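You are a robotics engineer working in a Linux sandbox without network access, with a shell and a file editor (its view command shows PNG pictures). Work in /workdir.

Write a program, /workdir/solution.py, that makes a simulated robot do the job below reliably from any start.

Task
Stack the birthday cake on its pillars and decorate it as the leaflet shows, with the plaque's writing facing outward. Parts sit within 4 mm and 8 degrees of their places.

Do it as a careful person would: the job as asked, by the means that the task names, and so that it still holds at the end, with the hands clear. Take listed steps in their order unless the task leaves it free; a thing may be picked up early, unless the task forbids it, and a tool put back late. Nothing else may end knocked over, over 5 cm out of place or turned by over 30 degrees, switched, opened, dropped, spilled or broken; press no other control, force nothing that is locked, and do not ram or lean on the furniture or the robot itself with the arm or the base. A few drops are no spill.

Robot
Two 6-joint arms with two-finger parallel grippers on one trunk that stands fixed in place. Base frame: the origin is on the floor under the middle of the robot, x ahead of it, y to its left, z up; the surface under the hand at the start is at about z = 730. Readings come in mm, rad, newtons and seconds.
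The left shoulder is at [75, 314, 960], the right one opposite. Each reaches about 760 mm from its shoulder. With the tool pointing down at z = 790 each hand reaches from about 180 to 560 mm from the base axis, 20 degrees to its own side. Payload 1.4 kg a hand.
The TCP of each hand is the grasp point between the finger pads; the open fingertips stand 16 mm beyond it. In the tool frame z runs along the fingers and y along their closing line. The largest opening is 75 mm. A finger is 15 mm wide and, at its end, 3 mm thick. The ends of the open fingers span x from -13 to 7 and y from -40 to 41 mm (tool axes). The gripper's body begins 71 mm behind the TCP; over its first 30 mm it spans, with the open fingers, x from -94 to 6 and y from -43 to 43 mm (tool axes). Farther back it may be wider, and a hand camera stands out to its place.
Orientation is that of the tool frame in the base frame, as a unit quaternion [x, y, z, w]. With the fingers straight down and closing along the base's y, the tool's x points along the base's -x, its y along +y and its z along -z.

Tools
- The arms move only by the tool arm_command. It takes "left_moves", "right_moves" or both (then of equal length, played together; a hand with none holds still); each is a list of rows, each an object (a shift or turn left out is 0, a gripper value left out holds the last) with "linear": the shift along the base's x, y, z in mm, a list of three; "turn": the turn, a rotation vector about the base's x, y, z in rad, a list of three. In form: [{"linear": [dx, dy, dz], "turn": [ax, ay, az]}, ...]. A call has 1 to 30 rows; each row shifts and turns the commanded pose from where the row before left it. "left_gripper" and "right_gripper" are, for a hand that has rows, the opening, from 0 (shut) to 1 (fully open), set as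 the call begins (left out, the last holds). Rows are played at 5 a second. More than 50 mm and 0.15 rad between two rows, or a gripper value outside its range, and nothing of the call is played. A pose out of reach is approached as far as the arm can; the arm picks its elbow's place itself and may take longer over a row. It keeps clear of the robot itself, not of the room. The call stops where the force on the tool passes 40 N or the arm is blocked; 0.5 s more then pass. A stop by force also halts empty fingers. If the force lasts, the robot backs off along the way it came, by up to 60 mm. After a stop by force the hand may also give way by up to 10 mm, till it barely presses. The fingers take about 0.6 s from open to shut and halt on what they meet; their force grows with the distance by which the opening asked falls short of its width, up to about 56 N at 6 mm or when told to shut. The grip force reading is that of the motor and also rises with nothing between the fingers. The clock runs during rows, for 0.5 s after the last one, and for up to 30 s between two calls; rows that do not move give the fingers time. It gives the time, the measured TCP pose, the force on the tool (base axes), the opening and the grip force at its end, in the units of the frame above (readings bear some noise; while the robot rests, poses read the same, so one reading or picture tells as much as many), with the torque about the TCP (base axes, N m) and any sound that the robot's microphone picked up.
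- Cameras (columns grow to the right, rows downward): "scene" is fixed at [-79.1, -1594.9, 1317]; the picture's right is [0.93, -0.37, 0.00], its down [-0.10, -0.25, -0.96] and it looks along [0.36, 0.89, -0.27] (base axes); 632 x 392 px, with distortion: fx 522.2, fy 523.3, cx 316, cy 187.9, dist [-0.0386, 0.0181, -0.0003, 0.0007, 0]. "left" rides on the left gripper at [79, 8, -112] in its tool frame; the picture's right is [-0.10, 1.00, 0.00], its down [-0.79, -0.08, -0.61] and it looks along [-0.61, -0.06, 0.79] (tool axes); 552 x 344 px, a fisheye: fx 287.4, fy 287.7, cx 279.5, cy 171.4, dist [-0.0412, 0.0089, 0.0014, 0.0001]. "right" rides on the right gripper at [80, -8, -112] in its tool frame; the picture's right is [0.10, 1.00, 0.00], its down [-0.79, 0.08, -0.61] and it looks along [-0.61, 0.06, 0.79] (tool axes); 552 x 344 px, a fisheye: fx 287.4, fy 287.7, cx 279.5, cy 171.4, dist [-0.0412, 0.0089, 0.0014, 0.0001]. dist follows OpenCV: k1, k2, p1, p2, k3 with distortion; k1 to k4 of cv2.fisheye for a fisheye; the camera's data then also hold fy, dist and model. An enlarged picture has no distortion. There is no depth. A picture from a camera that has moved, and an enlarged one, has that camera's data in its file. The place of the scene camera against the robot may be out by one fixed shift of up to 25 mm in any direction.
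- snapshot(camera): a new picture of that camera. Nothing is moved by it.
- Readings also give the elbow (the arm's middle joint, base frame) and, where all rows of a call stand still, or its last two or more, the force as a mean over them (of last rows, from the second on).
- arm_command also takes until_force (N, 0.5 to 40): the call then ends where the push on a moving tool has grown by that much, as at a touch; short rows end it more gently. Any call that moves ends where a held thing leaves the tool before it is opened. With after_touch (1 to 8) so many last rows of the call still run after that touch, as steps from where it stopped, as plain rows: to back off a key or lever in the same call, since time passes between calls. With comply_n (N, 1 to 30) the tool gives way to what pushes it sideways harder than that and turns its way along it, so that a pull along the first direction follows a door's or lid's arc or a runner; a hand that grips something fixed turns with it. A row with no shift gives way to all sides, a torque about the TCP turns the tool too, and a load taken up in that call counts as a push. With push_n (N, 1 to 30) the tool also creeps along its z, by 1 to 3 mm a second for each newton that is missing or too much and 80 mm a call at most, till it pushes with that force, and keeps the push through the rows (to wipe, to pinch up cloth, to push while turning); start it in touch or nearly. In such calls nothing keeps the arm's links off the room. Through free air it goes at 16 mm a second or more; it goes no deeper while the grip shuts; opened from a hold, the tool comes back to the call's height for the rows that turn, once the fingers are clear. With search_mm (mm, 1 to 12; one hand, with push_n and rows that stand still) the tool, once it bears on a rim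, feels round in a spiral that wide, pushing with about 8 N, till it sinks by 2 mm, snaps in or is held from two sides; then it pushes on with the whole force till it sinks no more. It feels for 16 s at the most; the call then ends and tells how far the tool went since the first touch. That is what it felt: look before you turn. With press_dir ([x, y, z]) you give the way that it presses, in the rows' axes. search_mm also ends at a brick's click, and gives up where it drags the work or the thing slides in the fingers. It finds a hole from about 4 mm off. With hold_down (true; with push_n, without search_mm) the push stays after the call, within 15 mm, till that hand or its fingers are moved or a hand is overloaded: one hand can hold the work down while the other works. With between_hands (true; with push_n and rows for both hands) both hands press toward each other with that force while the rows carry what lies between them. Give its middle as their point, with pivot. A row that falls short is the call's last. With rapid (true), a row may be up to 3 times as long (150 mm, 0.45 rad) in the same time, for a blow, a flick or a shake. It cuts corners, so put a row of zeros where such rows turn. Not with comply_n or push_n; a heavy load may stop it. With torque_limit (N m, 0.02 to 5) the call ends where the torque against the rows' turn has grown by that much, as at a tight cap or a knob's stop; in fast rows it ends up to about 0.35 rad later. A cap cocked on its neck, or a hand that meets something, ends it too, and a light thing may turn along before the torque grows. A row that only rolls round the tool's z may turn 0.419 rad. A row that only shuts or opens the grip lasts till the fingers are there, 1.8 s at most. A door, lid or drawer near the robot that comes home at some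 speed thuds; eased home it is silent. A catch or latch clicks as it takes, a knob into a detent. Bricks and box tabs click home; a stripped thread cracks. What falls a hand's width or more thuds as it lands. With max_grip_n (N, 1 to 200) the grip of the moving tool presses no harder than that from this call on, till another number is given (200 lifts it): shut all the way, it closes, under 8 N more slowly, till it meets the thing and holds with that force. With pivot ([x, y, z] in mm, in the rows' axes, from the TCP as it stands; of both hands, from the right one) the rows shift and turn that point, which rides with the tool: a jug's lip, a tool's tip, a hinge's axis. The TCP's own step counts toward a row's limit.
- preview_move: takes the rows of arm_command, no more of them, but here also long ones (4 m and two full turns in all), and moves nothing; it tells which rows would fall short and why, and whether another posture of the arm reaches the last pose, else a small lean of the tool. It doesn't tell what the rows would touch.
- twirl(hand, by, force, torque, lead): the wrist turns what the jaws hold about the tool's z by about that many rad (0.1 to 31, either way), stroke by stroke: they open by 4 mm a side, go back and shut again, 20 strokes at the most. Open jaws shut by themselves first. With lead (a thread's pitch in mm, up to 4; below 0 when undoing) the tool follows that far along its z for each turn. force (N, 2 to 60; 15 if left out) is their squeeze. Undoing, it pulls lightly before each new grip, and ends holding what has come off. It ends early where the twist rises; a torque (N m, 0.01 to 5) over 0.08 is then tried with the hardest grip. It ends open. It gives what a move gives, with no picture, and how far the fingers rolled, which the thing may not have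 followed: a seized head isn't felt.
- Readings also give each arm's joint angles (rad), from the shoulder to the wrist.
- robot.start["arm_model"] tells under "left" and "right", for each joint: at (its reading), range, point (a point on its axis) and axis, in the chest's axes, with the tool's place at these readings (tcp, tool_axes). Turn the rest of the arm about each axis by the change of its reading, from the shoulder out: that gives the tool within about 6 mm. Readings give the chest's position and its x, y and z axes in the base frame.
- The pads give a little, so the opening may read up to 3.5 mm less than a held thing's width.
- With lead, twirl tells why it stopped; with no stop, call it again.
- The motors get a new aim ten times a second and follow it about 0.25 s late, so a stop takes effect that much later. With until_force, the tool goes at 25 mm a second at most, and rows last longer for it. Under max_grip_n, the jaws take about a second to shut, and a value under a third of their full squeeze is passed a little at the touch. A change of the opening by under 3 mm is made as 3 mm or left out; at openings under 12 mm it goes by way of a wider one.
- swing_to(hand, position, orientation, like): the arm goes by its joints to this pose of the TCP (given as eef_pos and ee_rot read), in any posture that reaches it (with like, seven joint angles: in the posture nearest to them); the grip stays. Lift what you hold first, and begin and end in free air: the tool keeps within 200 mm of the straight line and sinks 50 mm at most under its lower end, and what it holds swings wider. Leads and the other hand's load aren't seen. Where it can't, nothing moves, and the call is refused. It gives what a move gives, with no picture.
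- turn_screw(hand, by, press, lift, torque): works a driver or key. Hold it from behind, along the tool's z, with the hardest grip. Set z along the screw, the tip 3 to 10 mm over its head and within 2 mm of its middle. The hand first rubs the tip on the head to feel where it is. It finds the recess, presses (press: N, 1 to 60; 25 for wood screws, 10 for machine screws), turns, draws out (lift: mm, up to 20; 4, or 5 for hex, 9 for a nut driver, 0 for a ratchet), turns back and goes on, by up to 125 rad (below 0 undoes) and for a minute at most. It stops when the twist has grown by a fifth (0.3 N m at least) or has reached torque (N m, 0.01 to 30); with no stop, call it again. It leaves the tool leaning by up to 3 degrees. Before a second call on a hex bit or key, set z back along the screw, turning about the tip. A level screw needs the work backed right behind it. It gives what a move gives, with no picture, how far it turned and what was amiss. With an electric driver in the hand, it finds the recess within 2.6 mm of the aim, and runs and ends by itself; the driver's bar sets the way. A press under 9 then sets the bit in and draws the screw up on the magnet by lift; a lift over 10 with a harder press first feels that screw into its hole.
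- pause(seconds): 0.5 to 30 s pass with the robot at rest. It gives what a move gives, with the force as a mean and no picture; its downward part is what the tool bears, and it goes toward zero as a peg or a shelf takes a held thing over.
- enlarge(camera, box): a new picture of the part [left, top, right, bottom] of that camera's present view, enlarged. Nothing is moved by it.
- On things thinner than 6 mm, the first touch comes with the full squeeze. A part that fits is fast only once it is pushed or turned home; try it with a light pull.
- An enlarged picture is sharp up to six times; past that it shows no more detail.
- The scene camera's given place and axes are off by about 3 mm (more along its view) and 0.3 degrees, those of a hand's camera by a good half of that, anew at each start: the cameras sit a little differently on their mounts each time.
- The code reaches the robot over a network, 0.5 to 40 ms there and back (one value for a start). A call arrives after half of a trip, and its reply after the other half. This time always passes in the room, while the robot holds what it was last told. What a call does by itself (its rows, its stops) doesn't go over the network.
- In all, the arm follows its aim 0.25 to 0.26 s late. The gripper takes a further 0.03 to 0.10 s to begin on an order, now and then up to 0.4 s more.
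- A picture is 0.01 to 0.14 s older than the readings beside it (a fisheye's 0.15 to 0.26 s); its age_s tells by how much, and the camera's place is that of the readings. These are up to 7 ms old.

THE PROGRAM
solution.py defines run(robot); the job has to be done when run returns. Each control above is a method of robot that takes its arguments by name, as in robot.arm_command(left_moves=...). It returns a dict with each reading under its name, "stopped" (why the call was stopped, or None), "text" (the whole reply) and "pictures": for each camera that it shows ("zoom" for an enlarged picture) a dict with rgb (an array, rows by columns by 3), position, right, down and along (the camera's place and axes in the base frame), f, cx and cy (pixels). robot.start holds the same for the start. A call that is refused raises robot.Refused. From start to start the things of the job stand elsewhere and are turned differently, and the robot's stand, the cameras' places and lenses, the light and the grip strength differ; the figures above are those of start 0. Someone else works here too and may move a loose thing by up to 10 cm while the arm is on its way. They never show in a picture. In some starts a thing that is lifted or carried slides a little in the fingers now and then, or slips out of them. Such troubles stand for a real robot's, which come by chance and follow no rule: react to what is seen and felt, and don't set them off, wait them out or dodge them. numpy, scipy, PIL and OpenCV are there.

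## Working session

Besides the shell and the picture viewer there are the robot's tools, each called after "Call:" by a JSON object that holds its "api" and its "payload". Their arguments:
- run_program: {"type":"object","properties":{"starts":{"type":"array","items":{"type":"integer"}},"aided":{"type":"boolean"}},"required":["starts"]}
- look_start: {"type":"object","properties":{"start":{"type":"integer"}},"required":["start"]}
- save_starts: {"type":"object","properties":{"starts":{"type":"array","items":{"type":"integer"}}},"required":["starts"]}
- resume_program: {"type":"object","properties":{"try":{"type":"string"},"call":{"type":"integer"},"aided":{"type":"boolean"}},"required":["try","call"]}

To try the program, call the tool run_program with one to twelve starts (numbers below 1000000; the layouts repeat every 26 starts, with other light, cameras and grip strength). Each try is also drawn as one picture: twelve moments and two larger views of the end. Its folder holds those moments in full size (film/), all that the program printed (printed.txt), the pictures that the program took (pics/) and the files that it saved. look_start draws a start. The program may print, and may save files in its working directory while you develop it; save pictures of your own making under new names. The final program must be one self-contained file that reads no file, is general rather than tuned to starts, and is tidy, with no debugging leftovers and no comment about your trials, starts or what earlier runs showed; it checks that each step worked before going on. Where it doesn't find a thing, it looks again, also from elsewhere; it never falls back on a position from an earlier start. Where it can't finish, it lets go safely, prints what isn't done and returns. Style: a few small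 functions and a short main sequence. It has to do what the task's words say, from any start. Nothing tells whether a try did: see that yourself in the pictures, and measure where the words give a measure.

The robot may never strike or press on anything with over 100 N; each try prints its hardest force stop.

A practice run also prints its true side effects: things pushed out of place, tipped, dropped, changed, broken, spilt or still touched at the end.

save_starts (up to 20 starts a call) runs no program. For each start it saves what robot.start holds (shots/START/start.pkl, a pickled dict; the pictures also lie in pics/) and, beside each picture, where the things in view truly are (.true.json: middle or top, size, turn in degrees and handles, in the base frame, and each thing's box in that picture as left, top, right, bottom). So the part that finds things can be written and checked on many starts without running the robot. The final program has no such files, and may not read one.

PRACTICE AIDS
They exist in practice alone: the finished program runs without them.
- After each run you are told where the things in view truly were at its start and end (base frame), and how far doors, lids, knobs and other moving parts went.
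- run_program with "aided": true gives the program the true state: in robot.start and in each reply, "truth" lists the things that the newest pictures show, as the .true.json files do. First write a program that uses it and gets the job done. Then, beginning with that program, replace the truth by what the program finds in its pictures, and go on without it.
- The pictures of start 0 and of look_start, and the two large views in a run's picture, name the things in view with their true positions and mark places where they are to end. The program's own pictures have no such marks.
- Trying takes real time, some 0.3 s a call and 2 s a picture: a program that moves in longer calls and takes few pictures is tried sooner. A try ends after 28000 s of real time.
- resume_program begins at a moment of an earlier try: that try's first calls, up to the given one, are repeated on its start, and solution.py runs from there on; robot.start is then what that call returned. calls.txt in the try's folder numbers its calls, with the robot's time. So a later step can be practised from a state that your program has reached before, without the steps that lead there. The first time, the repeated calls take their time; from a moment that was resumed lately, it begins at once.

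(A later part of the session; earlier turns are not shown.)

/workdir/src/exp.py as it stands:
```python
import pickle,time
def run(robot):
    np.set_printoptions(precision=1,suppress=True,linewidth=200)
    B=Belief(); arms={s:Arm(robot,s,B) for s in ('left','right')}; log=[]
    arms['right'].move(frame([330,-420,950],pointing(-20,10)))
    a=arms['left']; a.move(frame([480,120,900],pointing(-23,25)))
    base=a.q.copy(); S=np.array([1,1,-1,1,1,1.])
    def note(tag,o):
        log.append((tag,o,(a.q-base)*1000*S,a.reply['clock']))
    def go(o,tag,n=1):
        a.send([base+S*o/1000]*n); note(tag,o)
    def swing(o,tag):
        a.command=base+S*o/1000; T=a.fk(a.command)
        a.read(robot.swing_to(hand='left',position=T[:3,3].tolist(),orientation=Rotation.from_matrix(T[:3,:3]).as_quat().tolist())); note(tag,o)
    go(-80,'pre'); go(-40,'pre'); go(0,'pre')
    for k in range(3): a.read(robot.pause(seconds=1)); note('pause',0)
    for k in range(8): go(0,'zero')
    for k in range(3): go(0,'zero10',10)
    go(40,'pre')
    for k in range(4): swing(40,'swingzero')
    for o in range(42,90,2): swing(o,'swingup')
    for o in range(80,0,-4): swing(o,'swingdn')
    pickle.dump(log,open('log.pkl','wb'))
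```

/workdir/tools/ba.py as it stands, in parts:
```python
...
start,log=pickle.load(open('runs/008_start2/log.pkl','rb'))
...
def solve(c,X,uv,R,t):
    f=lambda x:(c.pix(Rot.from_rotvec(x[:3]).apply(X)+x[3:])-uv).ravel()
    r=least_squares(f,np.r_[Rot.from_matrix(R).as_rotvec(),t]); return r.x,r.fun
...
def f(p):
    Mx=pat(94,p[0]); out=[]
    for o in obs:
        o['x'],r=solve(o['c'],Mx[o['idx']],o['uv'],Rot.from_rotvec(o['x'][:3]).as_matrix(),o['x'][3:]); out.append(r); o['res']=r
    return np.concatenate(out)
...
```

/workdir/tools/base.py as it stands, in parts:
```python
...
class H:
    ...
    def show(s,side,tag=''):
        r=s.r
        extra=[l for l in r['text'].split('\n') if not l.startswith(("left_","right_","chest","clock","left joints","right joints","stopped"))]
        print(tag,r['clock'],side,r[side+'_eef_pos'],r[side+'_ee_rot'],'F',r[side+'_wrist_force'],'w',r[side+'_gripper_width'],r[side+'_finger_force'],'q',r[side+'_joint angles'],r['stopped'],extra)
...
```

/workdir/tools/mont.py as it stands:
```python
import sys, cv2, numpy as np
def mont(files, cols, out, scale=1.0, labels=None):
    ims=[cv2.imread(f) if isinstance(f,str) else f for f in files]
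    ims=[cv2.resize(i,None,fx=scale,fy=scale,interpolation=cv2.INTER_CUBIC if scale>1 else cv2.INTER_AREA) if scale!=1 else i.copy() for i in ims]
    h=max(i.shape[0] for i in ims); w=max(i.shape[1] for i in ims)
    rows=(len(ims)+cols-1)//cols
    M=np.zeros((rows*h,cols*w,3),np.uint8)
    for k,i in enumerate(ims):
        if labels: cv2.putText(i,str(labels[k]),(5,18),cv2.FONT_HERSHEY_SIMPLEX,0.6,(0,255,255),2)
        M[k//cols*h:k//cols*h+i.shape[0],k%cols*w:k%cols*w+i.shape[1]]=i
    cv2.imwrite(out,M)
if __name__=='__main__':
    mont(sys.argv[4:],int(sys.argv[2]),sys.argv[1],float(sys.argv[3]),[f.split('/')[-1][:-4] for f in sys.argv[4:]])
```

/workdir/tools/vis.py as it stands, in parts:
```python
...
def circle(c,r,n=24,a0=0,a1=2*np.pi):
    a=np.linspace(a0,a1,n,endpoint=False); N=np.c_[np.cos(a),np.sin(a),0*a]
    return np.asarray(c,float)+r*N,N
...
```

```bash
cd /workdir && mkdir -p src/old && mv src/core.py src/exp.py src/old/ && cat > src/1_base.py <<'EOF'
import itertools

import cv2
import numpy as np
from scipy import ndimage
from scipy.spatial import ConvexHull
from scipy.spatial.transform import Rotation

UP = np.array([0.0, 0.0, 1.0])
inv, norm = np.linalg.inv, np.linalg.norm


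class Trouble(Exception):
    """A step did not work."""


# ---------------------------------------------------------------- geometry

def rot(vector):
    return cv2.Rodrigues(np.asarray(vector, float))[0]


def rotvec(R):
    return Rotation.from_matrix(R).as_rotvec()


def frame(p=(0, 0, 0), R=np.eye(3)):
    T = np.eye(4)
    T[:3, :3], T[:3, 3] = R, p
    return T


def apply(T, X):
    return np.asarray(X, float) @ T[:3, :3].T + T[:3, 3]


def polar(radius, degrees, z=0.0):
    return np.array([radius * np.cos(np.radians(degrees)), radius * np.sin(np.radians(degrees)), z])


def pointing(azimuth, pitch, roll=0.0):
    """Tool axes: fingers pitched up from straight down toward the azimuth (degrees)."""
    return Rotation.from_euler("ZYZ", [azimuth, 180 - pitch, roll], degrees=True).as_matrix()


def raised(T, height):
    return frame(UP * height) @ T


def between(A, B, s):
    return frame(A[:3, 3] + s * (B[:3, 3] - A[:3, 3]), rot(s * rotvec(B[:3, :3] @ A[:3, :3].T)) @ A[:3, :3])


def difference(A, B):
    """Shift and turn that take pose B to pose A."""
    return np.r_[A[:3, 3] - B[:3, 3], rotvec(A[:3, :3] @ B[:3, :3].T)]


class Belief:
    """Kalman state shared by the arms' joint errors and the poses of all things."""

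    def __init__(self):
        self.x, self.P = np.zeros(0), np.zeros((0, 0))

    def add(self, sigma):
        index = len(self.x) + np.arange(len(sigma))
        self.x, self.P = np.pad(self.x, (0, len(sigma))), np.pad(self.P, (0, len(sigma)))
        self.reset(index, sigma)
        return index

    def reset(self, index, sigma):
        self.x[index], self.P[index], self.P[:, index] = 0, 0, 0
        self.loosen(index, sigma)

    def loosen(self, index, sigma, keep=np.ones(6)):
        self.x[index] *= keep
        self.P[index] *= keep[:, None]
        self.P[:, index] *= keep
        self.P[index, index] += np.square(sigma)

    def update(self, prior, H, residual, weight):
        """One pass of an iterated update; `prior` is the state before the first pass."""
        x, P = prior
        self.P = np.linalg.solve(np.eye(len(x)) + P @ (H.T * weight) @ H, P)
        self.x = x + self.P @ (H.T @ (weight * (residual + H @ (self.x - x))))


class Solid:
    """A convex piece of a thing. Its colour tells its outline in a picture, true to `sigma` mm."""

    def __init__(self, points, colour=None, sigma=0.3, mark=False):
        self.points, self.colour, self.sigma, self.mark = np.asarray(points, float), colour, sigma, mark
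        self.centre = self.points.mean(0)
        self.radius = norm(self.points - self.centre, axis=1).max()
        self.planes = None
        if np.ptp(self.points, axis=0).min() > 0:
            self.planes = np.unique(ConvexHull(self.points).equations.round(4), axis=0)

    def distance(self, X):
        return (X @ self.planes[:, :3].T + self.planes[:, 3]).max(-1)

    def hides(self, eye, X, margin):
        """Which sight lines from the eye to the points X pass through this solid?"""
        length = norm(X - eye, axis=1)
        start = self.planes[:, :3] @ eye + self.planes[:, 3] - margin
        slope = (X - eye) @ self.planes[:, :3].T / length[:, None] + 1e-12
        enter = np.where(slope < 0, -start / slope, 0).max(1)
        leave = np.where(slope > 0, -start / slope, np.inf).min(1)
        return (enter < leave) & (leave > 0) & (enter < length - 4 * margin)


def lathe(profile, centre=(0, 0, 0)):
    """Points of a round body from (height, radius) pairs."""
    angles = np.linspace(0, 360, 20 + int(max(r for _, r in profile) / 2), endpoint=False)
    return np.array([polar(r, a, z) + centre for z, r in profile for a in angles])


def box(x, y, z):
    return np.array(list(itertools.product(x, y, z)), float)


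class Thing:
    """A rigid body whose pose on its parent (a thing, an arm or the room) is part of the belief."""

    def __init__(self, belief, name, solids=()):
        self.belief, self.name, self.solids = belief, name, list(solids)
        self.index = belief.add([0] * 6)
        self.parent, self.base = None, np.eye(4)

    def put(self, parent, base, sigma):
        self.parent, self.base = parent, base
        self.belief.reset(self.index, sigma)
        return self

    def local(self):
        x = self.belief.x[self.index]
        return self.base @ frame(x[:3], rot(x[3:]))

    def pose(self):
        return self.parent.pose() @ self.local() if self.parent else self.local()

    def twists(self):
        """How each state moves the body: velocity at the base origin above, spin below."""
        J = self.parent.twists() if self.parent else np.zeros((6, len(self.belief.x)))
        T = self.pose()
        axes = (T @ inv(self.local()) @ self.base)[:3, :3]
        J[:3, self.index[:3]], J[3:, self.index[3:]] = axes, axes
        J[:3, self.index[3:]] = np.cross(T[:3, 3], axes.T).T
        return J
EOF
cat > src/2_arm.py <<'EOF'


# ---------------------------------------------------------------- arms

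class Arm:
    """One arm. Its poses are true ones: the readings plus the joint errors that the pictures show."""

    DRIFT = np.array([4, 4, 5, 7, 7, 8]) / 1000
    NOISE = np.array([1.5, 3.5, 6, 3.5, 3, 3]) / 1000
    USED = [0, 1, 3, 4, 5, 6]

    def __init__(self, robot, side, belief):
        self.robot, self.side, self.belief = robot, side, belief
        model, chest = robot.start["arm_model"][side], np.array(robot.start["chest position"])
        self.zero, self.range, self.points, self.axes = (np.array(model[key])[self.USED]
                                                         for key in ("at", "range", "point", "axis"))
        self.points, self.axes = self.points + chest, self.axes / norm(self.axes, axis=1)[:, None]
        self.rest = frame(model["tcp"] + chest, Rotation.from_matrix(np.array(model["tool_axes"]).T).as_matrix())
        self.offset, self.drift = belief.add([0.025] * 6), belief.add(self.DRIFT)
        self.camera = Thing(belief, "camera").put(self, np.eye(4), [1.2] * 3 + [0.002] * 3)
        self.sag, self.play = np.zeros(6), np.array([9, 25, 17, 17, 14, 16]) / 1000
        self.q, self.held = self.zero, None
        self.read(robot.start)
        self.synchronise()

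    def chain(self, q):
        R, t, points, axes = np.eye(3), np.zeros(3), [], []
        for point, axis, angle in zip(self.points, self.axes, q - self.zero):
            points.append(R @ point + t)
            axes.append(R @ axis)
            turn = rot(axis * angle)
            t, R = t + R @ (point - turn @ point), R @ turn
        return frame(t, R) @ self.rest, np.array(points), np.array(axes)

    def fk(self, q):
        return self.chain(q)[0]

    def jacobian(self, q, at=None):
        T, points, axes = self.chain(q)
        return np.r_[np.cross(axes, (T[:3, 3] if at is None else at) - points).T, axes.T]

    def error(self):
        return self.belief.x[self.offset] + self.belief.x[self.drift]

    def pose(self):
        return self.fk(self.q + self.error())

    def twists(self):
        J = np.zeros((6, len(self.belief.x)))
        J[:, self.offset] = J[:, self.drift] = self.jacobian(self.q + self.error(), np.zeros(3))
        return J

    def joints(self, T, seed=None):
        """The joint readings that put the tool at T, or None if it is out of reach."""
        weight, error = np.array([1, 1, 1, 200, 200, 200]), self.error()
        q = self.q if seed is None else seed
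        for _ in range(25):
            miss = weight * difference(T, self.fk(q + error))
            if norm(miss) < 0.05:
                return q if np.all((q > self.range[:, 0] + 0.06) & (q < self.range[:, 1] - 0.06)) else None
            J = weight[:, None] * self.jacobian(q + error)
            step = np.linalg.solve(J.T @ J + 10 * np.eye(6), J.T @ miss)
            q = q + step * min(1, 0.4 / np.abs(step).max())
            q[2] = max(q[2], 0.45)
        return None

    def read(self, reply):
        get = lambda key: np.array(reply[f"{self.side}_{key}"])
        q, weight = get("joint angles")[self.USED], np.array([4, 4, 4, 700, 700, 700])
        miss = difference(frame(get("eef_pos"), Rotation.from_quat(get("ee_rot")).as_matrix()), self.fk(q))
        J = weight[:, None] * self.jacobian(q)
        q = q + np.linalg.solve(J.T @ J + 1e6 * np.eye(6), J.T @ (weight * miss))
        keep = np.exp(-np.abs(q - self.q) / 0.2)
        self.belief.loosen(self.drift, self.DRIFT * np.sqrt(1 - keep ** 2), keep)
        self.q, self.width, self.force = q, float(get("gripper_width")), get("wrist_force")

    def synchronise(self):
        """Make the commanded pose the present one."""
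        self.command, T = self.q, self.fk(self.q)
        self.read(self.robot.swing_to(hand=self.side, position=T[:3, 3].tolist(),
                                      orientation=Rotation.from_matrix(T[:3, :3]).as_quat().tolist()))

    def send(self, commands, **options):
        rows, last = [], self.fk(self.command)
        for T in map(self.fk, commands):
            step, last = difference(T, last), T
            n = int(max(norm(step[:3]) / 49, norm(step[3:]) / 0.145)) + 1
            rows += [{"linear": (step[:3] / n).tolist(), "turn": (step[3:] / n).tolist()}] * n
        self.command = commands[-1]
        for start in range(0, len(rows), 30):
            reply = self.robot.arm_command(**{f"{self.side}_moves": rows[start:start + 30]}, **options)
            self.read(reply)
            if reply["stopped"] or "out of reach" in reply["text"]:
                self.synchronise()
                raise Trouble(f"the {self.side} arm was stopped ({reply['stopped'] or 'out of reach'})")

    def follow(self, path, learn=True):
        """Lead the joints through a path, each one ahead by its friction's dead band, which is learnt."""
        commands, last, lag, start = [], self.q, self.command - self.q, self.q
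        for q in path:
            way = np.sign(q - last) * (np.abs(q - last) > 3e-4)
            wanted = self.sag + way * self.play
            new = np.where(way * (wanted - lag) > 0, wanted, lag)
            if np.abs(new - lag).max() > 0.01:
                commands.append(last + lag + 0.8 * (new - lag))
            commands.append(q + new)
            last, lag = q, new
        self.send(commands + commands[-1:] * 2)
        if learn:
            surprise = np.clip(self.command - self.q - self.sag - way * self.play, -0.012, 0.012)
            pulled = (way * (self.q - start) > 0.002) | (way * surprise > 0)
            self.sag = self.sag + 0.2 * surprise * pulled
            self.play = self.play + 0.12 * way * surprise * pulled

    def line(self, poses, step):
        """Joint readings along straight lines through the poses, or None if that is out of reach."""
        path, T, q = [], self.pose(), self.q
        for goal in poses:
            gap = difference(goal, T)
            n = int(max(norm(gap[:3]) / step, norm(gap[3:]) / 0.12)) + 1
            for s in np.arange(1, n + 1) / n:
                q = self.joints(between(T, goal, s), q)
                if q is None:
                    return None
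                path.append(q)
            T = goal
        return path

    def move(self, *poses, step=35.0, learn=True):
        path = self.line(poses, step)
        if path is None:
            raise Trouble(f"the {self.side} arm cannot reach")
        if len(path) > 1:
            path.insert(-1, 0.25 * path[-2] + 0.75 * path[-1])
        self.follow(path, learn)

    def nudge(self, goal, point, weight=(1, 1, 0.5, 40, 40, 15), learn=True):
        """One fine step toward the goal, by those joints that gain more than their scatter costs.

        `point` (tool frame) is the spot that counts. Returns False if no step would help.
        """
        T = self.pose()
        miss = weight * difference(goal @ frame(point), T @ frame(point))
        J = np.array(weight)[:, None] * self.jacobian(self.q + self.error(), apply(T, point))
        side, best = np.sign(self.command - self.q - self.sag), (miss @ miss, np.zeros(6))
        for used in itertools.product([0, 1], repeat=6):
            step = np.linalg.solve((J * used).T @ (J * used) + 60 * np.eye(6), (J * used).T @ miss)
            scatter = used * self.NOISE * np.where(step * side < 0, 1.2, 0.8) * norm(J, axis=0)
            cost = norm(J @ step - miss) ** 2 + scatter @ scatter
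            if cost < best[0] - 1e-6:
                best = cost, step
        if best[1].any():
            n = int(norm(miss[:3]) / 3) + 1
            self.follow([self.q + best[1] * k / n for k in range(1, n + 1)], learn)
        return best[1].any()

    def settle(self, goal, point=(0, 0, 0), tries=4, **options):
        for _ in range(tries):
            if not self.nudge(goal, point, **options):
                return

    def grip(self, width, force=200):
        self.send([self.command] * 4, **{f"{self.side}_gripper": min(width / 75, 1.0)}, max_grip_n=force)
EOF
cat > src/3_vision.py <<'EOF'


# ---------------------------------------------------------------- vision

# Weights on log red, green and blue that make a colour stand out, and the contrast to expect of it.
COLOURS = {"pink": ((1, -2, 1), 0.8), "yellow": ((0, 1, -1), 0.7), "blue": ((-1, 0, 1), 0.8),
           "white": ((-1, 0, 1), 0.2), "dark": ((-0.5, -0.4, -0.1), 0.4), "light": ((0.5, 0.4, 0.1), 0.25)}


class View:
    """A picture from a hand camera, whole or enlarged round a point; valid while that arm rests."""

    def __init__(self, arm, point=None, half=None):
        self.arm = arm
        if point is None:
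            self.take(arm.robot.snapshot(camera=arm.side)["pictures"][arm.side])
        else:
            self.take(arm.robot.start["pictures"][arm.side], arm.zero)
            size = np.clip(half * self.f[0] / norm(point - self.pose()[:3, 3]), 35, 150)
            centre = np.clip(self.project(point), size, np.array(self.log.shape[1::-1]) - size)
            corners = [int(v) for v in (*(centre - size), *(centre + size))]
            self.take(arm.robot.enlarge(camera=arm.side, box=corners)["pictures"]["zoom"])

    def take(self, picture, q=None):
        self.log = np.log(cv2.GaussianBlur(picture["rgb"].astype(np.float32), (0, 0), 0.8) + 8)
        self.f = np.array([picture["f"], picture.get("fy", picture["f"])])
        self.c, self.dist = np.array([picture["cx"], picture["cy"]]), picture.get("dist")
        axes = Rotation.from_matrix(np.array([picture[k] for k in ("right", "down", "along")]).T).as_matrix()
        self.on_tool = inv(self.arm.fk(self.arm.q if q is None else q)) @ frame(picture["position"], axes)

    def pose(self):
        return self.arm.camera.pose() @ self.on_tool

    def project(self, X, pose=None):
        X = apply(inv(self.pose() if pose is None else pose), X)
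        if self.dist is None:
            return X[..., :2] / np.maximum(X[..., 2:], 1) * self.f + self.c
        r = norm(X[..., :2], axis=-1, keepdims=True) + 1e-9
        angle = np.arctan2(r, X[..., 2:])
        return X[..., :2] / r * angle * np.polyval([*self.dist[::-1], 1], angle ** 2) * self.f + self.c

    def channel(self, colour):
        weights, contrast = COLOURS[colour]
        return self.log @ np.float32(weights) / contrast

    def inside(self, uv):
        framed = np.all((uv > 3) & (uv < np.array(self.log.shape[1::-1]) - 4), -1)
        return framed if self.dist is None else framed & (norm(uv - self.c, axis=-1) < 285)

    def spots(self, colour, radius):
        """How much each pixel looks like the middle of a spot of that colour and size."""
        blur = lambda sigma: cv2.GaussianBlur(self.channel(colour), (0, 0), sigma)
        return blur(0.5 * radius) - blur(1.6 * radius)


def hidden(eye, X, things, owners=None, margin=1.0):
    """Which of the points X do the things hide from the eye? No point is hidden by its owner."""
    result = np.zeros(len(X), bool)
    rays = (X - eye) / norm(X - eye, axis=1)[:, None]
    for thing in things:
        back = inv(thing.pose())
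        for solid in (s for s in thing.solids if s.planes is not None):
            near = norm(np.cross(rays, apply(thing.pose(), solid.centre) - eye), axis=1) < solid.radius + margin
            if owners is not None:
                near &= owners != id(solid) + id(thing)
            if near.any():
                result[near] |= solid.hides(apply(back, eye), apply(back, X[near]), margin)
    return result


def outlines(view, things):
    """Points on the visible outlines of the things: (thing, solid, local points, normals in the picture)."""
    found, pose = [], view.pose()
    for thing in things:
        T = thing.pose()
        for solid in (s for s in thing.solids if s.colour):
            uv = view.project(apply(T, solid.points), pose)
            if not view.inside(uv).any() or apply(inv(pose) @ T, solid.points)[:, 2].min() < 10:
                continue
            hull = cv2.convexHull(np.float32(uv), returnPoints=False).ravel()
            sides = np.roll(uv[hull], -1, 0) - uv[hull]
            ends = np.r_[0, np.cumsum(norm(sides, axis=1) + 1e-9)]
            along = np.linspace(0, ends[-1], int(np.clip(ends[-1] / 5, 10, 70)), endpoint=False)
            k = np.searchsorted(ends, along, "right") - 1
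            share = ((along - ends[k]) / np.diff(ends)[k])[:, None]
            points = (1 - share) * solid.points[hull[k]] + share * solid.points[np.roll(hull, -1)[k]]
            normals = sides[k] @ [[0, -1], [1, 0]] / np.diff(ends)[k, None]
            found.append((thing, solid, points, normals))
    if not found:
        return []
    X = np.concatenate([apply(thing.pose(), points) for thing, _, points, _ in found])
    owners = np.concatenate([[id(solid) + id(thing)] * len(points) for thing, solid, points, _ in found])
    seen = view.inside(view.project(X)) & ~hidden(pose[:3, 3], X, things, owners)
    seen = np.split(seen, np.cumsum([len(item[2]) for item in found]))
    return [(t, s, p[keep], n[keep]) for (t, s, p, n), keep in zip(found, seen) if keep.sum() > 2]


def sensitivity(view, thing, X, normals):
    """How the states move the points' pixels along the normals; also their pixels and pixels per mm."""
    pose = view.pose()
    uv, *moved = view.project(X + np.r_[np.zeros((1, 3)), np.eye(3)][:, None] * 0.01, pose)
    g = ((moved - uv) * normals).sum(-1).T / 0.01
    return np.c_[g, np.cross(X, g)] @ (thing.twists() - view.arm.camera.twists()), uv, norm(g, axis=1)


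def find_edges(image, uv, normals, reach, span):
    """Along each normal, the offset at which the image falls most, and by how much it falls."""
    steps = np.linspace(-1, 1, 31)
    offsets = steps * reach[:, None]
    before, after = (ndimage.map_coordinates(
        image, (uv[:, None] + (offsets + side * span[:, None])[..., None] * normals[:, None]).transpose(2, 0, 1)[::-1],
        order=1, mode="nearest") for side in (-1, 1))
    fall, rows = before - after, np.arange(len(uv))
    peaks = (fall[:, 1:-1] >= fall[:, :-2]) & (fall[:, 1:-1] >= fall[:, 2:])
    k = (np.clip(fall[:, 1:-1], 0, 0.8) * peaks * (1 - 0.7 * steps[1:-1] ** 2)).argmax(1) + 1
    a, b, c = fall[rows, k - 1], fall[rows, k], fall[rows, k + 1]
    fine = np.clip(0.5 * (a - c) / np.minimum(a - 2 * b + c, -1e-6), -0.5, 0.5)
    return offsets[rows, k] + fine * reach / 15, b * peaks[rows, k - 1]


def track(view, things, widest=7.0):
    """Fit the belief to the outlines in a picture. Returns the share of each thing's outline that fits."""
    belief = view.arm.belief
    prior, images = (belief.x, belief.P), {colour: view.channel(colour) for colour in COLOURS}
    for number, narrowing in enumerate([1, 0.7, 0.45, 0.3, 0.15, 0, 0]):
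        if number % 2 == 0:
            samples = outlines(view, things)
        rows, fits = [], {}
        for thing, solid, points, normals in samples:
            H, uv, scale = sensitivity(view, thing, apply(thing.pose(), points), normals)
            sigma = np.hypot(solid.sigma * scale, 0.3)
            doubt = np.minimum(3 * np.sqrt(np.abs((H @ prior[1] * H).sum(1))), widest * scale)
            reach = narrowing * doubt + 3 * sigma + 1
            offset, fall = find_edges(images[solid.colour], uv, normals, reach, np.maximum(1.2, reach / 12))
            trust = np.clip(4 * fall - 0.5, 0, 1) / (1 + (2.5 * offset / reach) ** 2) ** (1 + (narrowing < 0.4))
            rows.append((H, offset, trust / sigma ** 2 * min(1, 8 / len(uv))))
            fits.setdefault(thing, []).extend((fall > 0.2) & (np.abs(offset) < 2 * sigma + 0.3))
        if rows:
            belief.update(prior, *(np.concatenate(column) for column in zip(*rows)))
    return {thing: np.mean(fit) for thing, fit in fits.items() if len(fit) > 12}


def marks(view, group):
    """The group's landmarks: (thing, place, map of likely middles, pixels per mm)."""
    found, maps = [], {}
    for thing in group:
        for solid in (s for s in thing.solids if s.mark):
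            X = apply(thing.pose(), solid.centre)
            scale = view.f[0] / norm(X - view.pose()[:3, 3])
            key = solid.colour, round(np.clip(solid.mark * scale, 2, 40))
            if key not in maps:
                maps[key] = view.spots(*key)
            found.append((thing, X, maps[key], scale))
    return found


def search(view, group, things, span, swing):
    """Try all places and turns of the group's first thing. Returns the best one's score and motion."""
    eye, middle = view.pose()[:3, 3], group[0].pose()[:3, 3]
    grid = np.arange(-span, span + 1, 4.0)
    shifts = box(grid, grid, [0])
    turns = [rot(UP * angle) for angle in np.arange(-swing, swing + 0.01, 0.06)]
    score, count = 0, 0
    for _, X, spots, scale in marks(view, group):
        spots = ndimage.maximum_filter(np.clip(spots, 0, 0.4) / 0.4, int(7 * scale) | 1)
        spots = cv2.GaussianBlur(spots, (0, 0), 2 * scale)
        uv = view.project((middle + np.array([R @ (X - middle) for R in turns]))[:, None] + shifts)
        score += view.inside(uv) * ndimage.map_coordinates(spots, uv.transpose(2, 0, 1)[::-1], order=1)
        count += 1
    turn, shift = np.unravel_index(score.argmax(), score.shape)
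    return score.max() / count, frame(middle + shifts[shift], turns[turn]) @ frame(-middle)


def align(view, group, things):
    """Fit the belief coarsely to the group's landmarks. Returns the share of the visible ones found."""
    belief = view.arm.belief
    prior = belief.x, belief.P
    for reach in (12, 8, 5, 4):
        rows, seen = [], 0
        for thing, X, spots, scale in marks(view, group):
            H, uv, _ = sensitivity(view, thing, np.array([X, X]), np.eye(2))
            if view.inside(uv[0]) and not hidden(view.pose()[:3, 3], X[None], [t for t in things if t is not thing])[0]:
                v, u = np.indices(spots.shape)
                near = np.hypot(u - uv[0, 0], v - uv[0, 1]) < reach * scale + 1
                best = np.where(near, spots, -1).argmax()
                offset, seen = np.array([u.flat[best], v.flat[best]]) - uv[0], seen + 1
                if spots.flat[best] > 0.15 and norm(offset) < reach * scale:
                    rows.append((H, offset, np.full(2, 1 / (0.5 + scale ** 2 + 0.1 * offset @ offset))))
        if rows:
            belief.update(prior, *(np.concatenate(column) for column in zip(*rows)))
    return len(rows), seen
EOF
cat > src/4_models.py <<'EOF'


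# ---------------------------------------------------------------- the things

ROSE_SEATS = [polar(94, angle) for angle in (20, -20, 60, -60, 100, -100, 140, -140)]
PILLAR_SEATS = [polar(50, angle) for angle in (0, 120, -120)]
PLAQUE_SEAT = polar(92, 180)


def hole(centre, radius):
    return Solid(lathe([(0, radius)], centre), "dark", 0.25, mark=radius)


def large_tier():
    return [Solid(lathe([(0, 111), (-7, 118), (-78, 118)])), Solid(lathe([(-78, 140), (-90, 140)])),
            Solid(box([-3.5, 3.5], [-20.75, 20.75], [0]) + PLAQUE_SEAT, "dark", 0.25),
            *(hole(seat, 4.7) for seat in ROSE_SEATS), *(hole(seat, 6.5) for seat in PILLAR_SEATS)]


def finger(side):
    return [Solid(np.r_[box([-9, 4], [0, 3], [16]), box([-35, 7], [0, 14], [-25]), box([-35, 7], [0, 27], [-55])] * [1, side, 1]),
            Solid(np.r_[box([-35], [0, 14], [-25]), box([-94, 7], [0, 27], [-55, -71])] * [1, side, 1])]
EOF
cat > tools/dev.py <<'EOF'
def overlay(view, things, rgb=None, scale=1):
    im = np.clip(np.exp(view.log) - 8, 0, 255) if rgb is None else rgb
    im = np.ascontiguousarray(np.clip(im[..., ::-1] * 1.35, 0, 255).astype(np.uint8))
    if scale != 1: im = cv2.resize(im, None, fx=scale, fy=scale, interpolation=cv2.INTER_CUBIC)
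    px = lambda uv: np.int32(np.round(((uv + 0.5) * scale - 0.5) * 16))
    back = inv(view.pose())
    for t in things:
        for s in t.solids:
            X = apply(t.pose(), s.points)
            if s.colour is None and apply(back, X)[:, 2].min() > 10:
                uv = view.project(X); h = cv2.convexHull(np.float32(uv), returnPoints=False).ravel(); h = np.r_[h, h[0]]
                P = np.concatenate([X[a] + np.linspace(0, 1, 5)[:, None] * (X[b] - X[a]) for a, b in zip(h, h[1:])])
                cv2.polylines(im, [px(view.project(P))], True, (255, 160, 0), 1, cv2.LINE_AA, 4)
    for t, s, p, n in outlines(view, things):
        for uv in view.project(apply(t.pose(), p)): cv2.circle(im, tuple(px(uv)), 12, (0, 255, 0), -1, cv2.LINE_AA, 4)
    return im
EOF
python3 -c "
import pickle
d=pickle.load(open('runs/008_start2/log.pkl','rb')); print(type(d),len(d)); s,L=d if not isinstance(d,dict) else (d['start'],d['log'])
print(len(L)); 
for e in L[-2:]: print({k:(type(v).__name__ if k!='tag' else v) for k,v in e.items()} if isinstance(e,dict) else [type(x).__name__ for x in e])
print({k:v for k,v in s['pictures']['left'].items() if k!='rgb'})
"; sed -n 1,25p tools/ba.py
```

```text
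<class 'tuple'> 2
152
{'side': 'str', 'tag': 'go', 'cp': 'ndarray', 'cR': 'ndarray', 'r': 'dict', 'pics': 'NoneType'}
{'side': 'str', 'tag': 'pic', 'cp': 'ndarray', 'cR': 'ndarray', 'r': 'dict', 'pics': 'list'}
{'position': array([ 156.2,  502.1, 1090.8]), 'right': array([0.0815, 0.9966, 0.0055]), 'down': array([ 0.7976, -0.0685,  0.5993]), 'along': array([ 0.5976, -0.0446, -0.8005]), 'f': 287.4, 'cx': 279.5, 'cy': 171.4, 'fy': 287.7, 'dist': array([-0.0412,  0.0089,  0.0014,  0.0001]), 'model': 'fisheye', 'age_s': 0.252}
import sys,pickle,numpy as np,cv2
sys.path.insert(0,'tools')
from mont import mont
from vis import *
from scipy.optimize import least_squares
np.set_printoptions(precision=2,suppress=True,linewidth=200)
start,log=pickle.load(open('runs/008_start2/log.pkl','rb'))
P=[e for e in log if e['tag']=='pic']
def pat(Rr=94,Rp=50):
    a=np.radians(np.r_[20+40*np.arange(-4,4),0,120,240]); r=np.r_[[Rr]*8,[Rp]*3]
    return np.c_[r*np.cos(a),r*np.sin(a),0*a]
M=pat(); C=np.array([587,-20,820.]); RC=Rot.from_euler('z',1,degrees=True).as_matrix()
def solve(c,X,uv,R,t):
    f=lambda x:(c.pix(Rot.from_rotvec(x[:3]).apply(X)+x[3:])-uv).ravel()
    r=least_squares(f,np.r_[Rot.from_matrix(R).as_rotvec(),t]); return r.x,r.fun
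obs=[]
for e in P:
  for pic in e['pics']:
    c=Cam(pic); B=blobs(c,25 if c.model else 35)
    R=c.R.T@RC; t=c.R.T@(C-c.p); best=(0,)
    X=c.onz(B[:,:2],820)[:,:2]-C[:2]; k=np.hypot(*X.T)<150; B=B[k]; X=X[k]; Z=X[:,0]+1j*X[:,1]; W=M[:,0]+1j*M[:,1]
    for i in range(len(Z)):
     for j in range(i):
      for a in range(11):
       for b in range(11):
```

```bash
cd /workdir && cat > build.sh <<'EOF'
#!/bin/bash
# build.sh [extra files]: joins the sources into solution.py
cat src/[1-9]_*.py "$@" > solution.py
EOF
chmod +x build.sh; cat > tools/t_cake.py <<'EOF'
import pickle,time,sys,glob
exec(''.join(open(f).read() for f in sorted(glob.glob('src/[1-4]_*.py'))+['tools/dev.py']))
sys.path.insert(0,'tools'); from mont import mont
np.set_printoptions(precision=1,suppress=True,linewidth=200)
start,log=pickle.load(open('runs/008_start2/log.pkl','rb'))
class Fake:
    start=start
    def swing_to(s,**k): return start
    def snapshot(s,camera): return {'pictures':{camera:s.pic}}
R=Fake(); B=Belief(); arms={s:Arm(R,s,B) for s in('left','right')}
cake=Thing(B,'cake',large_tier()).put(None,frame([610,-10,820]),[60,60,0.3,0,0,0.15])
fingers={s:[Thing(B,'f',finger(k)).put(a,frame([0,k*37.5,0]),[0]*6) for k in(1,-1)] for s,a in arms.items()}
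ims=[]; first=set()
for e in log:
    a=arms[e['side']]; a.read(e['r'])
    if e['tag']!='pic': continue
    for k,f in zip((1,-1),fingers[a.side]): f.base=frame([0,k*a.width/2,0])
    things=[cake]+fingers[a.side]
    for pic in e['pics']:
        R.pic=pic; v=View(a); t0=time.time()
        if a.side not in first:
            first.add(a.side); sc,M=search(v,[cake],things,100,0.3); print('search',sc,(M@cake.pose())[:3,3],time.time()-t0)
            if len(first)==1: cake.put(None,M@cake.pose(),[60,60,0.3,0,0,0.15])
            print(align(v,[cake],things),time.time()-t0)
        before=apply(inv(v.pose()),cake.pose()[:3,3])
        f=track(v,things)
        print(a.side,'zoom' if v.dist is None else 'raw ',round(f.get(cake,-1),2),cake.pose()[:3,3],'moved',apply(inv(v.pose()),cake.pose()[:3,3])-before,B.x[a.offset]*1000,B.x[a.drift]*1000,round(time.time()-t0,2))
        ims.append(overlay(v,things))
mont(ims[:2]+ims[8:10]+ims[-2:],3,'view/t.png')
EOF
python3 tools/t_cake.py
```

```text
search 0.6875724 [ 534. -106.  820.] 0.1617600917816162
(4, 11) 0.762826681137085
left raw  0.17 [ 564.9 -107.3  820. ] moved [ 0.1 -0.2 -1.3] [ -0.5 -17.4 -10.4  -0.2  67.3 -42.3] [-0.  -0.4 -0.4 -0.   5.3 -4.3] 0.96
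left zoom 0.15 [ 562.3 -107.6  820. ] moved [-0.2  0.2 -0.6] [  1.4 -18.4  -9.8   2.8  65.6 -41.8] [ 0.  -0.5 -0.4  0.2  5.1 -4.3] 0.19
left raw  0.11 [ 566.5 -106.7  820. ] moved [-1.8 -0.6  0.6] [ -2.  -16.  -11.5  -2.9  69.8 -33.4] [-1.1 -0.8 -0.9 -0.4  4.3 -1.7] 0.19
left zoom 0.08 [ 566.6 -108.8  820. ] moved [ 0.2 -0.  -0.1] [  1.6 -13.4 -13.8  -5.3  71.6 -28.7] [-1.2 -0.7 -0.8 -0.6  4.1 -1.4] 0.19
left raw  0.14 [ 565.9 -108.6  820. ] moved [-2.6  2.6  0.9] [  0.3 -13.4 -12.3  -4.6  72.5 -33.2] [-1.7  0.8 -0.3 -0.5  7.  -4.1] 0.2
left zoom 0.09 [ 564.7 -111.2  820. ] moved [0.1 0.1 0.1] [  3.3 -11.6 -14.   -4.9  69.8 -36.5] [-1.8  0.6 -0.1 -0.4  6.1 -5.9] 0.19
left raw  0.25 [ 551.6 -126.   820. ] moved [0.8 3.  2.7] [ 24.1 -19.4   3.1 -14.   56.9 -57.9] [-3.5 -0.5  3.7 -1.5  5.1 -6.2] 0.18
left zoom 0.24 [ 554.8 -122.7  820. ] moved [-0.2  0.1 -0. ] [ 19.  -17.9  -0.6 -11.4  60.1 -54. ] [-3.3 -0.8  3.6 -0.6  5.8 -6. ] 0.17
left raw  0.16 [ 553.3 -121.7  820. ] moved [-0.8  1.1 -0.4] [ 16.9 -23.4   8.9  -7.5  57.5 -40.5] [-3.6  0.7  3.8  6.7  1.2 25.1] 0.18
left zoom 0.16 [ 553. -122.  820.] moved [-0.2  0.1  0.4] [ 17.1 -23.5   8.7  -6.6  56.8 -41.2] [-3.9  0.4  4.   7.3  1.1 26.1] 0.15
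left raw  0.15 [ 551.9 -122.7  820. ] moved [1.8 5.3 0.9] [ 17.8 -23.9  10.4  -4.1  56.4 -40.1] [-4.8  1.7  5.5  7.2  0.7  6.1] 0.18
left zoom 0.15 [ 551.8 -123.   820. ] moved [ 0.   0.  -0.3] [ 18.6 -22.1   8.4  -3.3  56.2 -38.2] [-5.2  2.6  5.3  7.1 -1.   6.6] 0.17
left raw  0.09 [ 552.4 -123.1  820. ] moved [-1.9  1.3  0.6] [ 17.4 -19.2   1.4   3.   56.2 -36.2] [-5.2  2.7  0.1  3.3 -0.7 12. ] 0.14
left zoom 0.03 [ 552.3 -123.3  820. ] moved [-0.   0.3  0.2] [ 17.7 -19.1   0.8   4.2  56.4 -35.6] [-5.4  2.7 -0.   4.5 -0.7 14.1] 0.14
left raw  0.12 [ 553.4 -123.6  820. ] moved [ 0.9  1.3 -2.3] [ 18.7 -14.9  -3.8   2.8  58.6 -35.8] [-3.6  3.3  0.6 -4.9  1.9 -3.9] 0.18
left zoom 0.08 [ 554.  -122.6  820. ] moved [-1.4 -0.7 -1.7] [ 15.6 -13.6  -1.6  -2.2  54.1 -35.5] [-4.8  6.1  1.1 -9.6 -4.   1.6] 0.15
left raw  0.15 [ 552.9 -123.3  820. ] moved [-2.8 -0.2  3.4] [ 15.7 -15.6  -0.6  -0.9  54.8 -35.9] [-5.1 -0.4 -1.1 -1.8 -2.   2. ] 0.18
left zoom 0.14 [ 552.3 -123.6  820. ] moved [-0.2  0.2  2.8] [ 15.8 -18.    0.7   1.6  55.8 -36.3] [-6.7 -2.9 -1.6  2.7 -0.9  0.1] 0.18
left raw  0.1 [ 552.1 -123.7  820. ] moved [ 1.3 -1.1 -0.1] [ 16.1 -18.3   1.2   1.3  54.7 -36.6] [-2.7 -1.5 -0.6  2.2 -3.  -2.5] 0.18
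left zoom 0.06 [ 552.  -123.8  820. ] moved [ 0.3 -0.1 -0.1] [ 16.4 -18.1   0.9   1.3  54.7 -36.6] [-2.7 -1.3 -0.7  1.9 -3.4 -4.1] 0.16
left raw  0.1 [ 552.3 -121.3  820. ] moved [-3.5  4.1  1.7] [ 11.5 -21.4   7.9  -2.4  53.8 -37.7] [-5.1  3.1 -0.5 -3.7 -2.   8.7] 0.17
left zoom 0.12 [ 552.4 -121.2  820. ] moved [0.1 0.3 0.3] [ 11.5 -21.3   7.8  -2.4  54.  -37.1] [-5.   2.9 -0.5 -3.1 -1.6 11.7] 0.13
left raw  0.11 [ 552.1 -118.8  820. ] moved [ 3.9 -0.9 -1.8] [ 10.4 -26.2  12.8  -2.8  55.4 -37.7] [ 5.3  2.3 -3.8 -4.3  1.3 -7.2] 0.2
left zoom 0.1 [ 552.1 -118.8  820. ] moved [-0.2 -0.1  0.1] [ 10.3 -26.2  12.7  -2.7  55.3 -37.9] [ 5.2  2.  -3.8 -4.1  1.3 -7.3] 0.09
left raw  0.09 [ 550.5 -120.3  820. ] moved [-0.4 -4.9 -0.8] [ 16.7 -30.2  16.5  -3.5  60.8 -34.3] [  5.4  -1.3  -4.9  -8.9   8.6 -13.1] 0.12
left zoom 0.15 [ 549.3 -121.6  820. ] moved [-0.1 -0.1 -0.1] [ 21.4 -33.5  20.4  -4.4  64.5 -31. ] [  7.6  -1.8  -4.4 -11.3  13.5 -17.6] 0.13
left raw  0.12 [ 549.1 -121.7  820. ] moved [ 2.4 -3.   0.4] [ 21.6 -34.6  22.1  -4.   61.9 -29.8] [ 7.3 -3.  -3.7 -0.7 -1.3  8.3] 0.13
left zoom 0.12 [ 548.7 -122.1  820. ] moved [0.8 0.  0.1] [ 22.3 -34.6  22.1  -3.8  61.2 -29.5] [ 6.9 -3.  -3.1  0.7 -3.6 10.2] 0.11
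left raw  0.1 [ 548.6 -122.3  820. ] moved [-2.2  1.1  0.2] [ 22.5 -33.9  21.1  -3.6  62.  -29.2] [ 5.7 -2.3 -2.9 -1.8  1.6 10.4] 0.12
left zoom 0.11 [ 548.6 -122.2  820. ] moved [ 0.1 -0.1  0.1] [ 22.4 -34.1  21.1  -3.3  61.9 -29.3] [ 5.6 -2.2 -3.1 -1.6  1.2  9.8] 0.11
left raw  0.2 [ 548.9 -124.   820. ] moved [-2.9 -3.3  1.3] [ 23.9 -29.1  11.3  -0.8  59.8 -29.8] [-0.2 -1.9 -3.2 -7.6 -4.8 -1.3] 0.08
left zoom -1 [ 548.9 -124.   820. ] moved [0. 0. 0.] [ 23.9 -29.1  11.3  -0.8  59.8 -29.8] [-0.2 -1.9 -3.2 -7.6 -4.8 -1.3] 0.02
search 0.97423005 [580.9 -32.  820. ] 0.12939047813415527
(1, 10) 0.5255844593048096
right raw  0.16 [ 551.8 -120.9  820. ] moved [ 15.    1.4 -12.8] [-32.3  28.1  -0.9 -18.3  20.9  47.9] [-0.8  0.7 -0.  -1.4  1.6  4.9] 0.71
right zoom 0.03 [ 551.4 -121.4  820. ] moved [ 0.6  0.3 -0.9] [-34.2  29.5  -0.7 -18.6  20.8  47.8] [-0.9  0.8 -0.  -1.5  1.6  4.9] 0.17
right raw  0.06 [ 551.3 -121.5  820. ] moved [-1.3  2.2  0.2] [-31.8  30.7   0.7 -18.3  22.4  47.6] [ 0.2  1.1  0.9 -0.6 -0.8 -0.3] 0.1
right zoom 0.04 [ 551.8 -120.8  820. ] moved [0.2 0.3 0.1] [-30.7  31.3   0.6 -19.7  22.6  45. ] [ 0.4  1.1  1.1 -0.6 -0.9 -1.8] 0.09
right raw  0.11 [ 552.9 -119.5  820. ] moved [-0.7  1.3 -3.5] [-37.2  35.5  -3.7 -28.7  12.8  51.9] [-3.2  2.5 -0.6 -8.3 -2.1 18.2] 0.13
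right zoom 0.06 [ 552.7 -119.7  820. ] moved [-0.1  0.   0.1] [-37.9  36.3  -6.  -26.1  12.4  52.8] [-3.2  2.6 -0.7 -8.  -2.1 19.3] 0.1
right raw  0.1 [ 552.4 -120.1  820. ] moved [-5.5 -1.7 -2.8] [-36.2  33.9  -4.2 -24.9   8.9  54.4] [ 2.4  0.7 -0.8 -4.5 -7.1  0.3] 0.08
right zoom 0.09 [ 552.4 -120.1  820. ] moved [-0.2 -0.1 -0.1] [-36.1  33.8  -4.3 -24.7   8.8  54.5] [ 2.5  0.7 -0.9 -4.5 -7.3  0.4] 0.08
right raw  0.14 [ 552.4 -120.1  820. ] moved [-2.6 -1.2 -1.4] [-35.5  33.3  -3.9 -24.9   7.7  55. ] [  3.6   0.5  -1.2  -4.3 -10.7   0.8] 0.08
right zoom 0.1 [ 552.5 -120.   820. ] moved [ 0.2  0.3 -0.1] [-35.4  33.6  -3.6 -25.5   8.   54.2] [  3.7   0.7  -1.   -4.5 -10.6  -0.3] 0.09
right raw  0.15 [ 553.7 -118.4  820. ] moved [-4.   5.7  1.4] [-33.9  37.4  -4.1 -27.6   6.7  53.2] [  3.2   2.8   4.1   0.7 -11.8   4.8] 0.07
right zoom 0.0 [ 553.7 -118.4  820. ] moved [0. 0. 0.] [-33.9  37.4  -4.1 -27.6   6.7  53.2] [  3.2   2.8   4.1   0.7 -11.8   4.8] 0.05
right raw  0.07 [ 554.4 -117.7  820. ] moved [3.7 0.6 0.7] [-34.6  40.   -7.8 -26.8   6.4  51.2] [-1.8  0.8  1.   1.5 -1.7 -0.5] 0.08
right zoom 0.04 [ 554.4 -117.7  820. ] moved [-0.1  0.  -0. ] [-34.6  40.   -7.8 -26.9   6.4  51.3] [-1.8  0.8  1.   1.5 -1.8 -0.4] 0.08
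right raw  0.15 [ 552.4 -120.   820. ] moved [-0.5  4.2  3.7] [-35.3  36.3  -6.2 -14.5   7.   48.4] [  1.4   0.8   4.2  13.6  -2.3 -21.8] 0.15
right zoom 0.1 [ 552.4 -120.1  820. ] moved [-0.1  0.  -0.2] [-34.8  37.   -6.7 -14.2   8.3  48.7] [  1.7   1.1   4.1  13.3  -1.7 -21.3] 0.14
right raw  0.07 [ 552.5 -119.9  820. ] moved [2.  2.7 2.4] [-34.1  39.5 -10.6 -10.6  11.5  50.5] [ 1.3  1.   6.1 15.9  6.6 -4.2] 0.13
right zoom 0.03 [ 552.4 -120.   820. ] moved [ 0.1 -0.1 -0. ] [-34.3  39.3 -10.3 -10.9  11.2  50.5] [ 1.2  1.   5.9 15.7  6.7 -3.6] 0.13
right raw  0.27 [ 553.1 -119.3  820. ] moved [-2.1  3.1  2.3] [-33.3  31.8  18.8 -38.8  13.7  42.8] [  6.    2.2   9.1  -6.1   6.4 -21.1] 0.12
right zoom 0.2 [ 552.9 -119.5  820. ] moved [-0.  -0.1  0.1] [-33.5  30.9  19.9 -39.   13.7  43.2] [  5.9   2.    9.   -5.7   6.3 -20.3] 0.08
right raw  0.23 [ 552.1 -120.2  820. ] moved [ 0.4  4.8 -0.4] [-34.4  26.7  28.1 -42.1  12.4  41.7] [  4.5   6.9  10.9  -1.5   1.2 -17.5] 0.12
right zoom 0.16 [ 551.9 -120.4  820. ] moved [ 0.2  0.1 -0.3] [-34.6  24.8  31.1 -43.6  12.3  41.7] [  4.3   7.2  11.1  -2.5   1.1 -18.9] 0.14
right raw  0.0 [ 551.9 -120.4  820. ] moved [0. 0. 0.] [-34.6  24.8  31.1 -43.6  12.3  41.7] [ 1.9  0.6  0.1 -0.1  0.5 -4.4] 0.05
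right zoom 0.0 [ 551.9 -120.4  820. ] moved [0. 0. 0.] [-34.6  24.8  31.1 -43.6  12.3  41.7] [ 1.9  0.6  0.1 -0.1  0.5 -4.4] 0.04
right raw  0.09 [ 551.6 -120.6  820. ] moved [ 2.2 -1.7  1.1] [-34.7  23.6  31.5 -42.8  13.7  42.3] [-0.3 -1.5 -0.9  2.   4.9 -2.1] 0.12
right zoom 0.03 [ 551.6 -120.7  820. ] moved [ 0.1 -0.1 -0.1] [-34.7  23.5  31.8 -42.9  13.7  42.4] [-0.5 -1.4 -1.   1.7  5.  -1.7] 0.12
right raw  0.04 [ 551.5 -120.7  820. ] moved [-0.3  2.5  0.1] [-35.   24.1  31.9 -42.8  13.9  41.9] [-0.8  0.5  2.5  1.3  5.5 -2.1] 0.09
right zoom 0.04 [ 551.4 -120.9  820. ] moved [ 0.4  0.1 -0.6] [-35.3  24.   32.4 -43.3  13.7  42. ] [-1.3  1.1  2.5 -0.8  5.2 -0.8] 0.07
right raw  0.16 [ 551.4 -120.8  820. ] moved [1.9 4.4 0.1] [-32.4  25.7  33.5 -43.   17.8  39.1] [  0.7   3.8   4.    7.4  12.2 -34. ] 0.15
right zoom 0.11 [ 551.3 -120.9  820. ] moved [-0.   0.1 -0. ] [-32.4  26.   33.2 -42.6  18.   39.2] [  0.8   4.2   3.6   8.1  12.5 -34.4] 0.1
right raw  0.09 [ 551.1 -121.2  820. ] moved [ 2.6 -0.9 -1.2] [-33.   25.5  34.  -43.3  17.9  37.7] [ -1.4   2.4   0.2  -0.9  12.7 -16. ] 0.12
right zoom 0.06 [ 550.6 -121.8  820. ] moved [ 0.1 -0.1  0.6] [-33.7  23.8  36.2 -43.1  17.8  38. ] [ -1.8   2.   -0.6   1.6  11.9 -17.3] 0.1
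```

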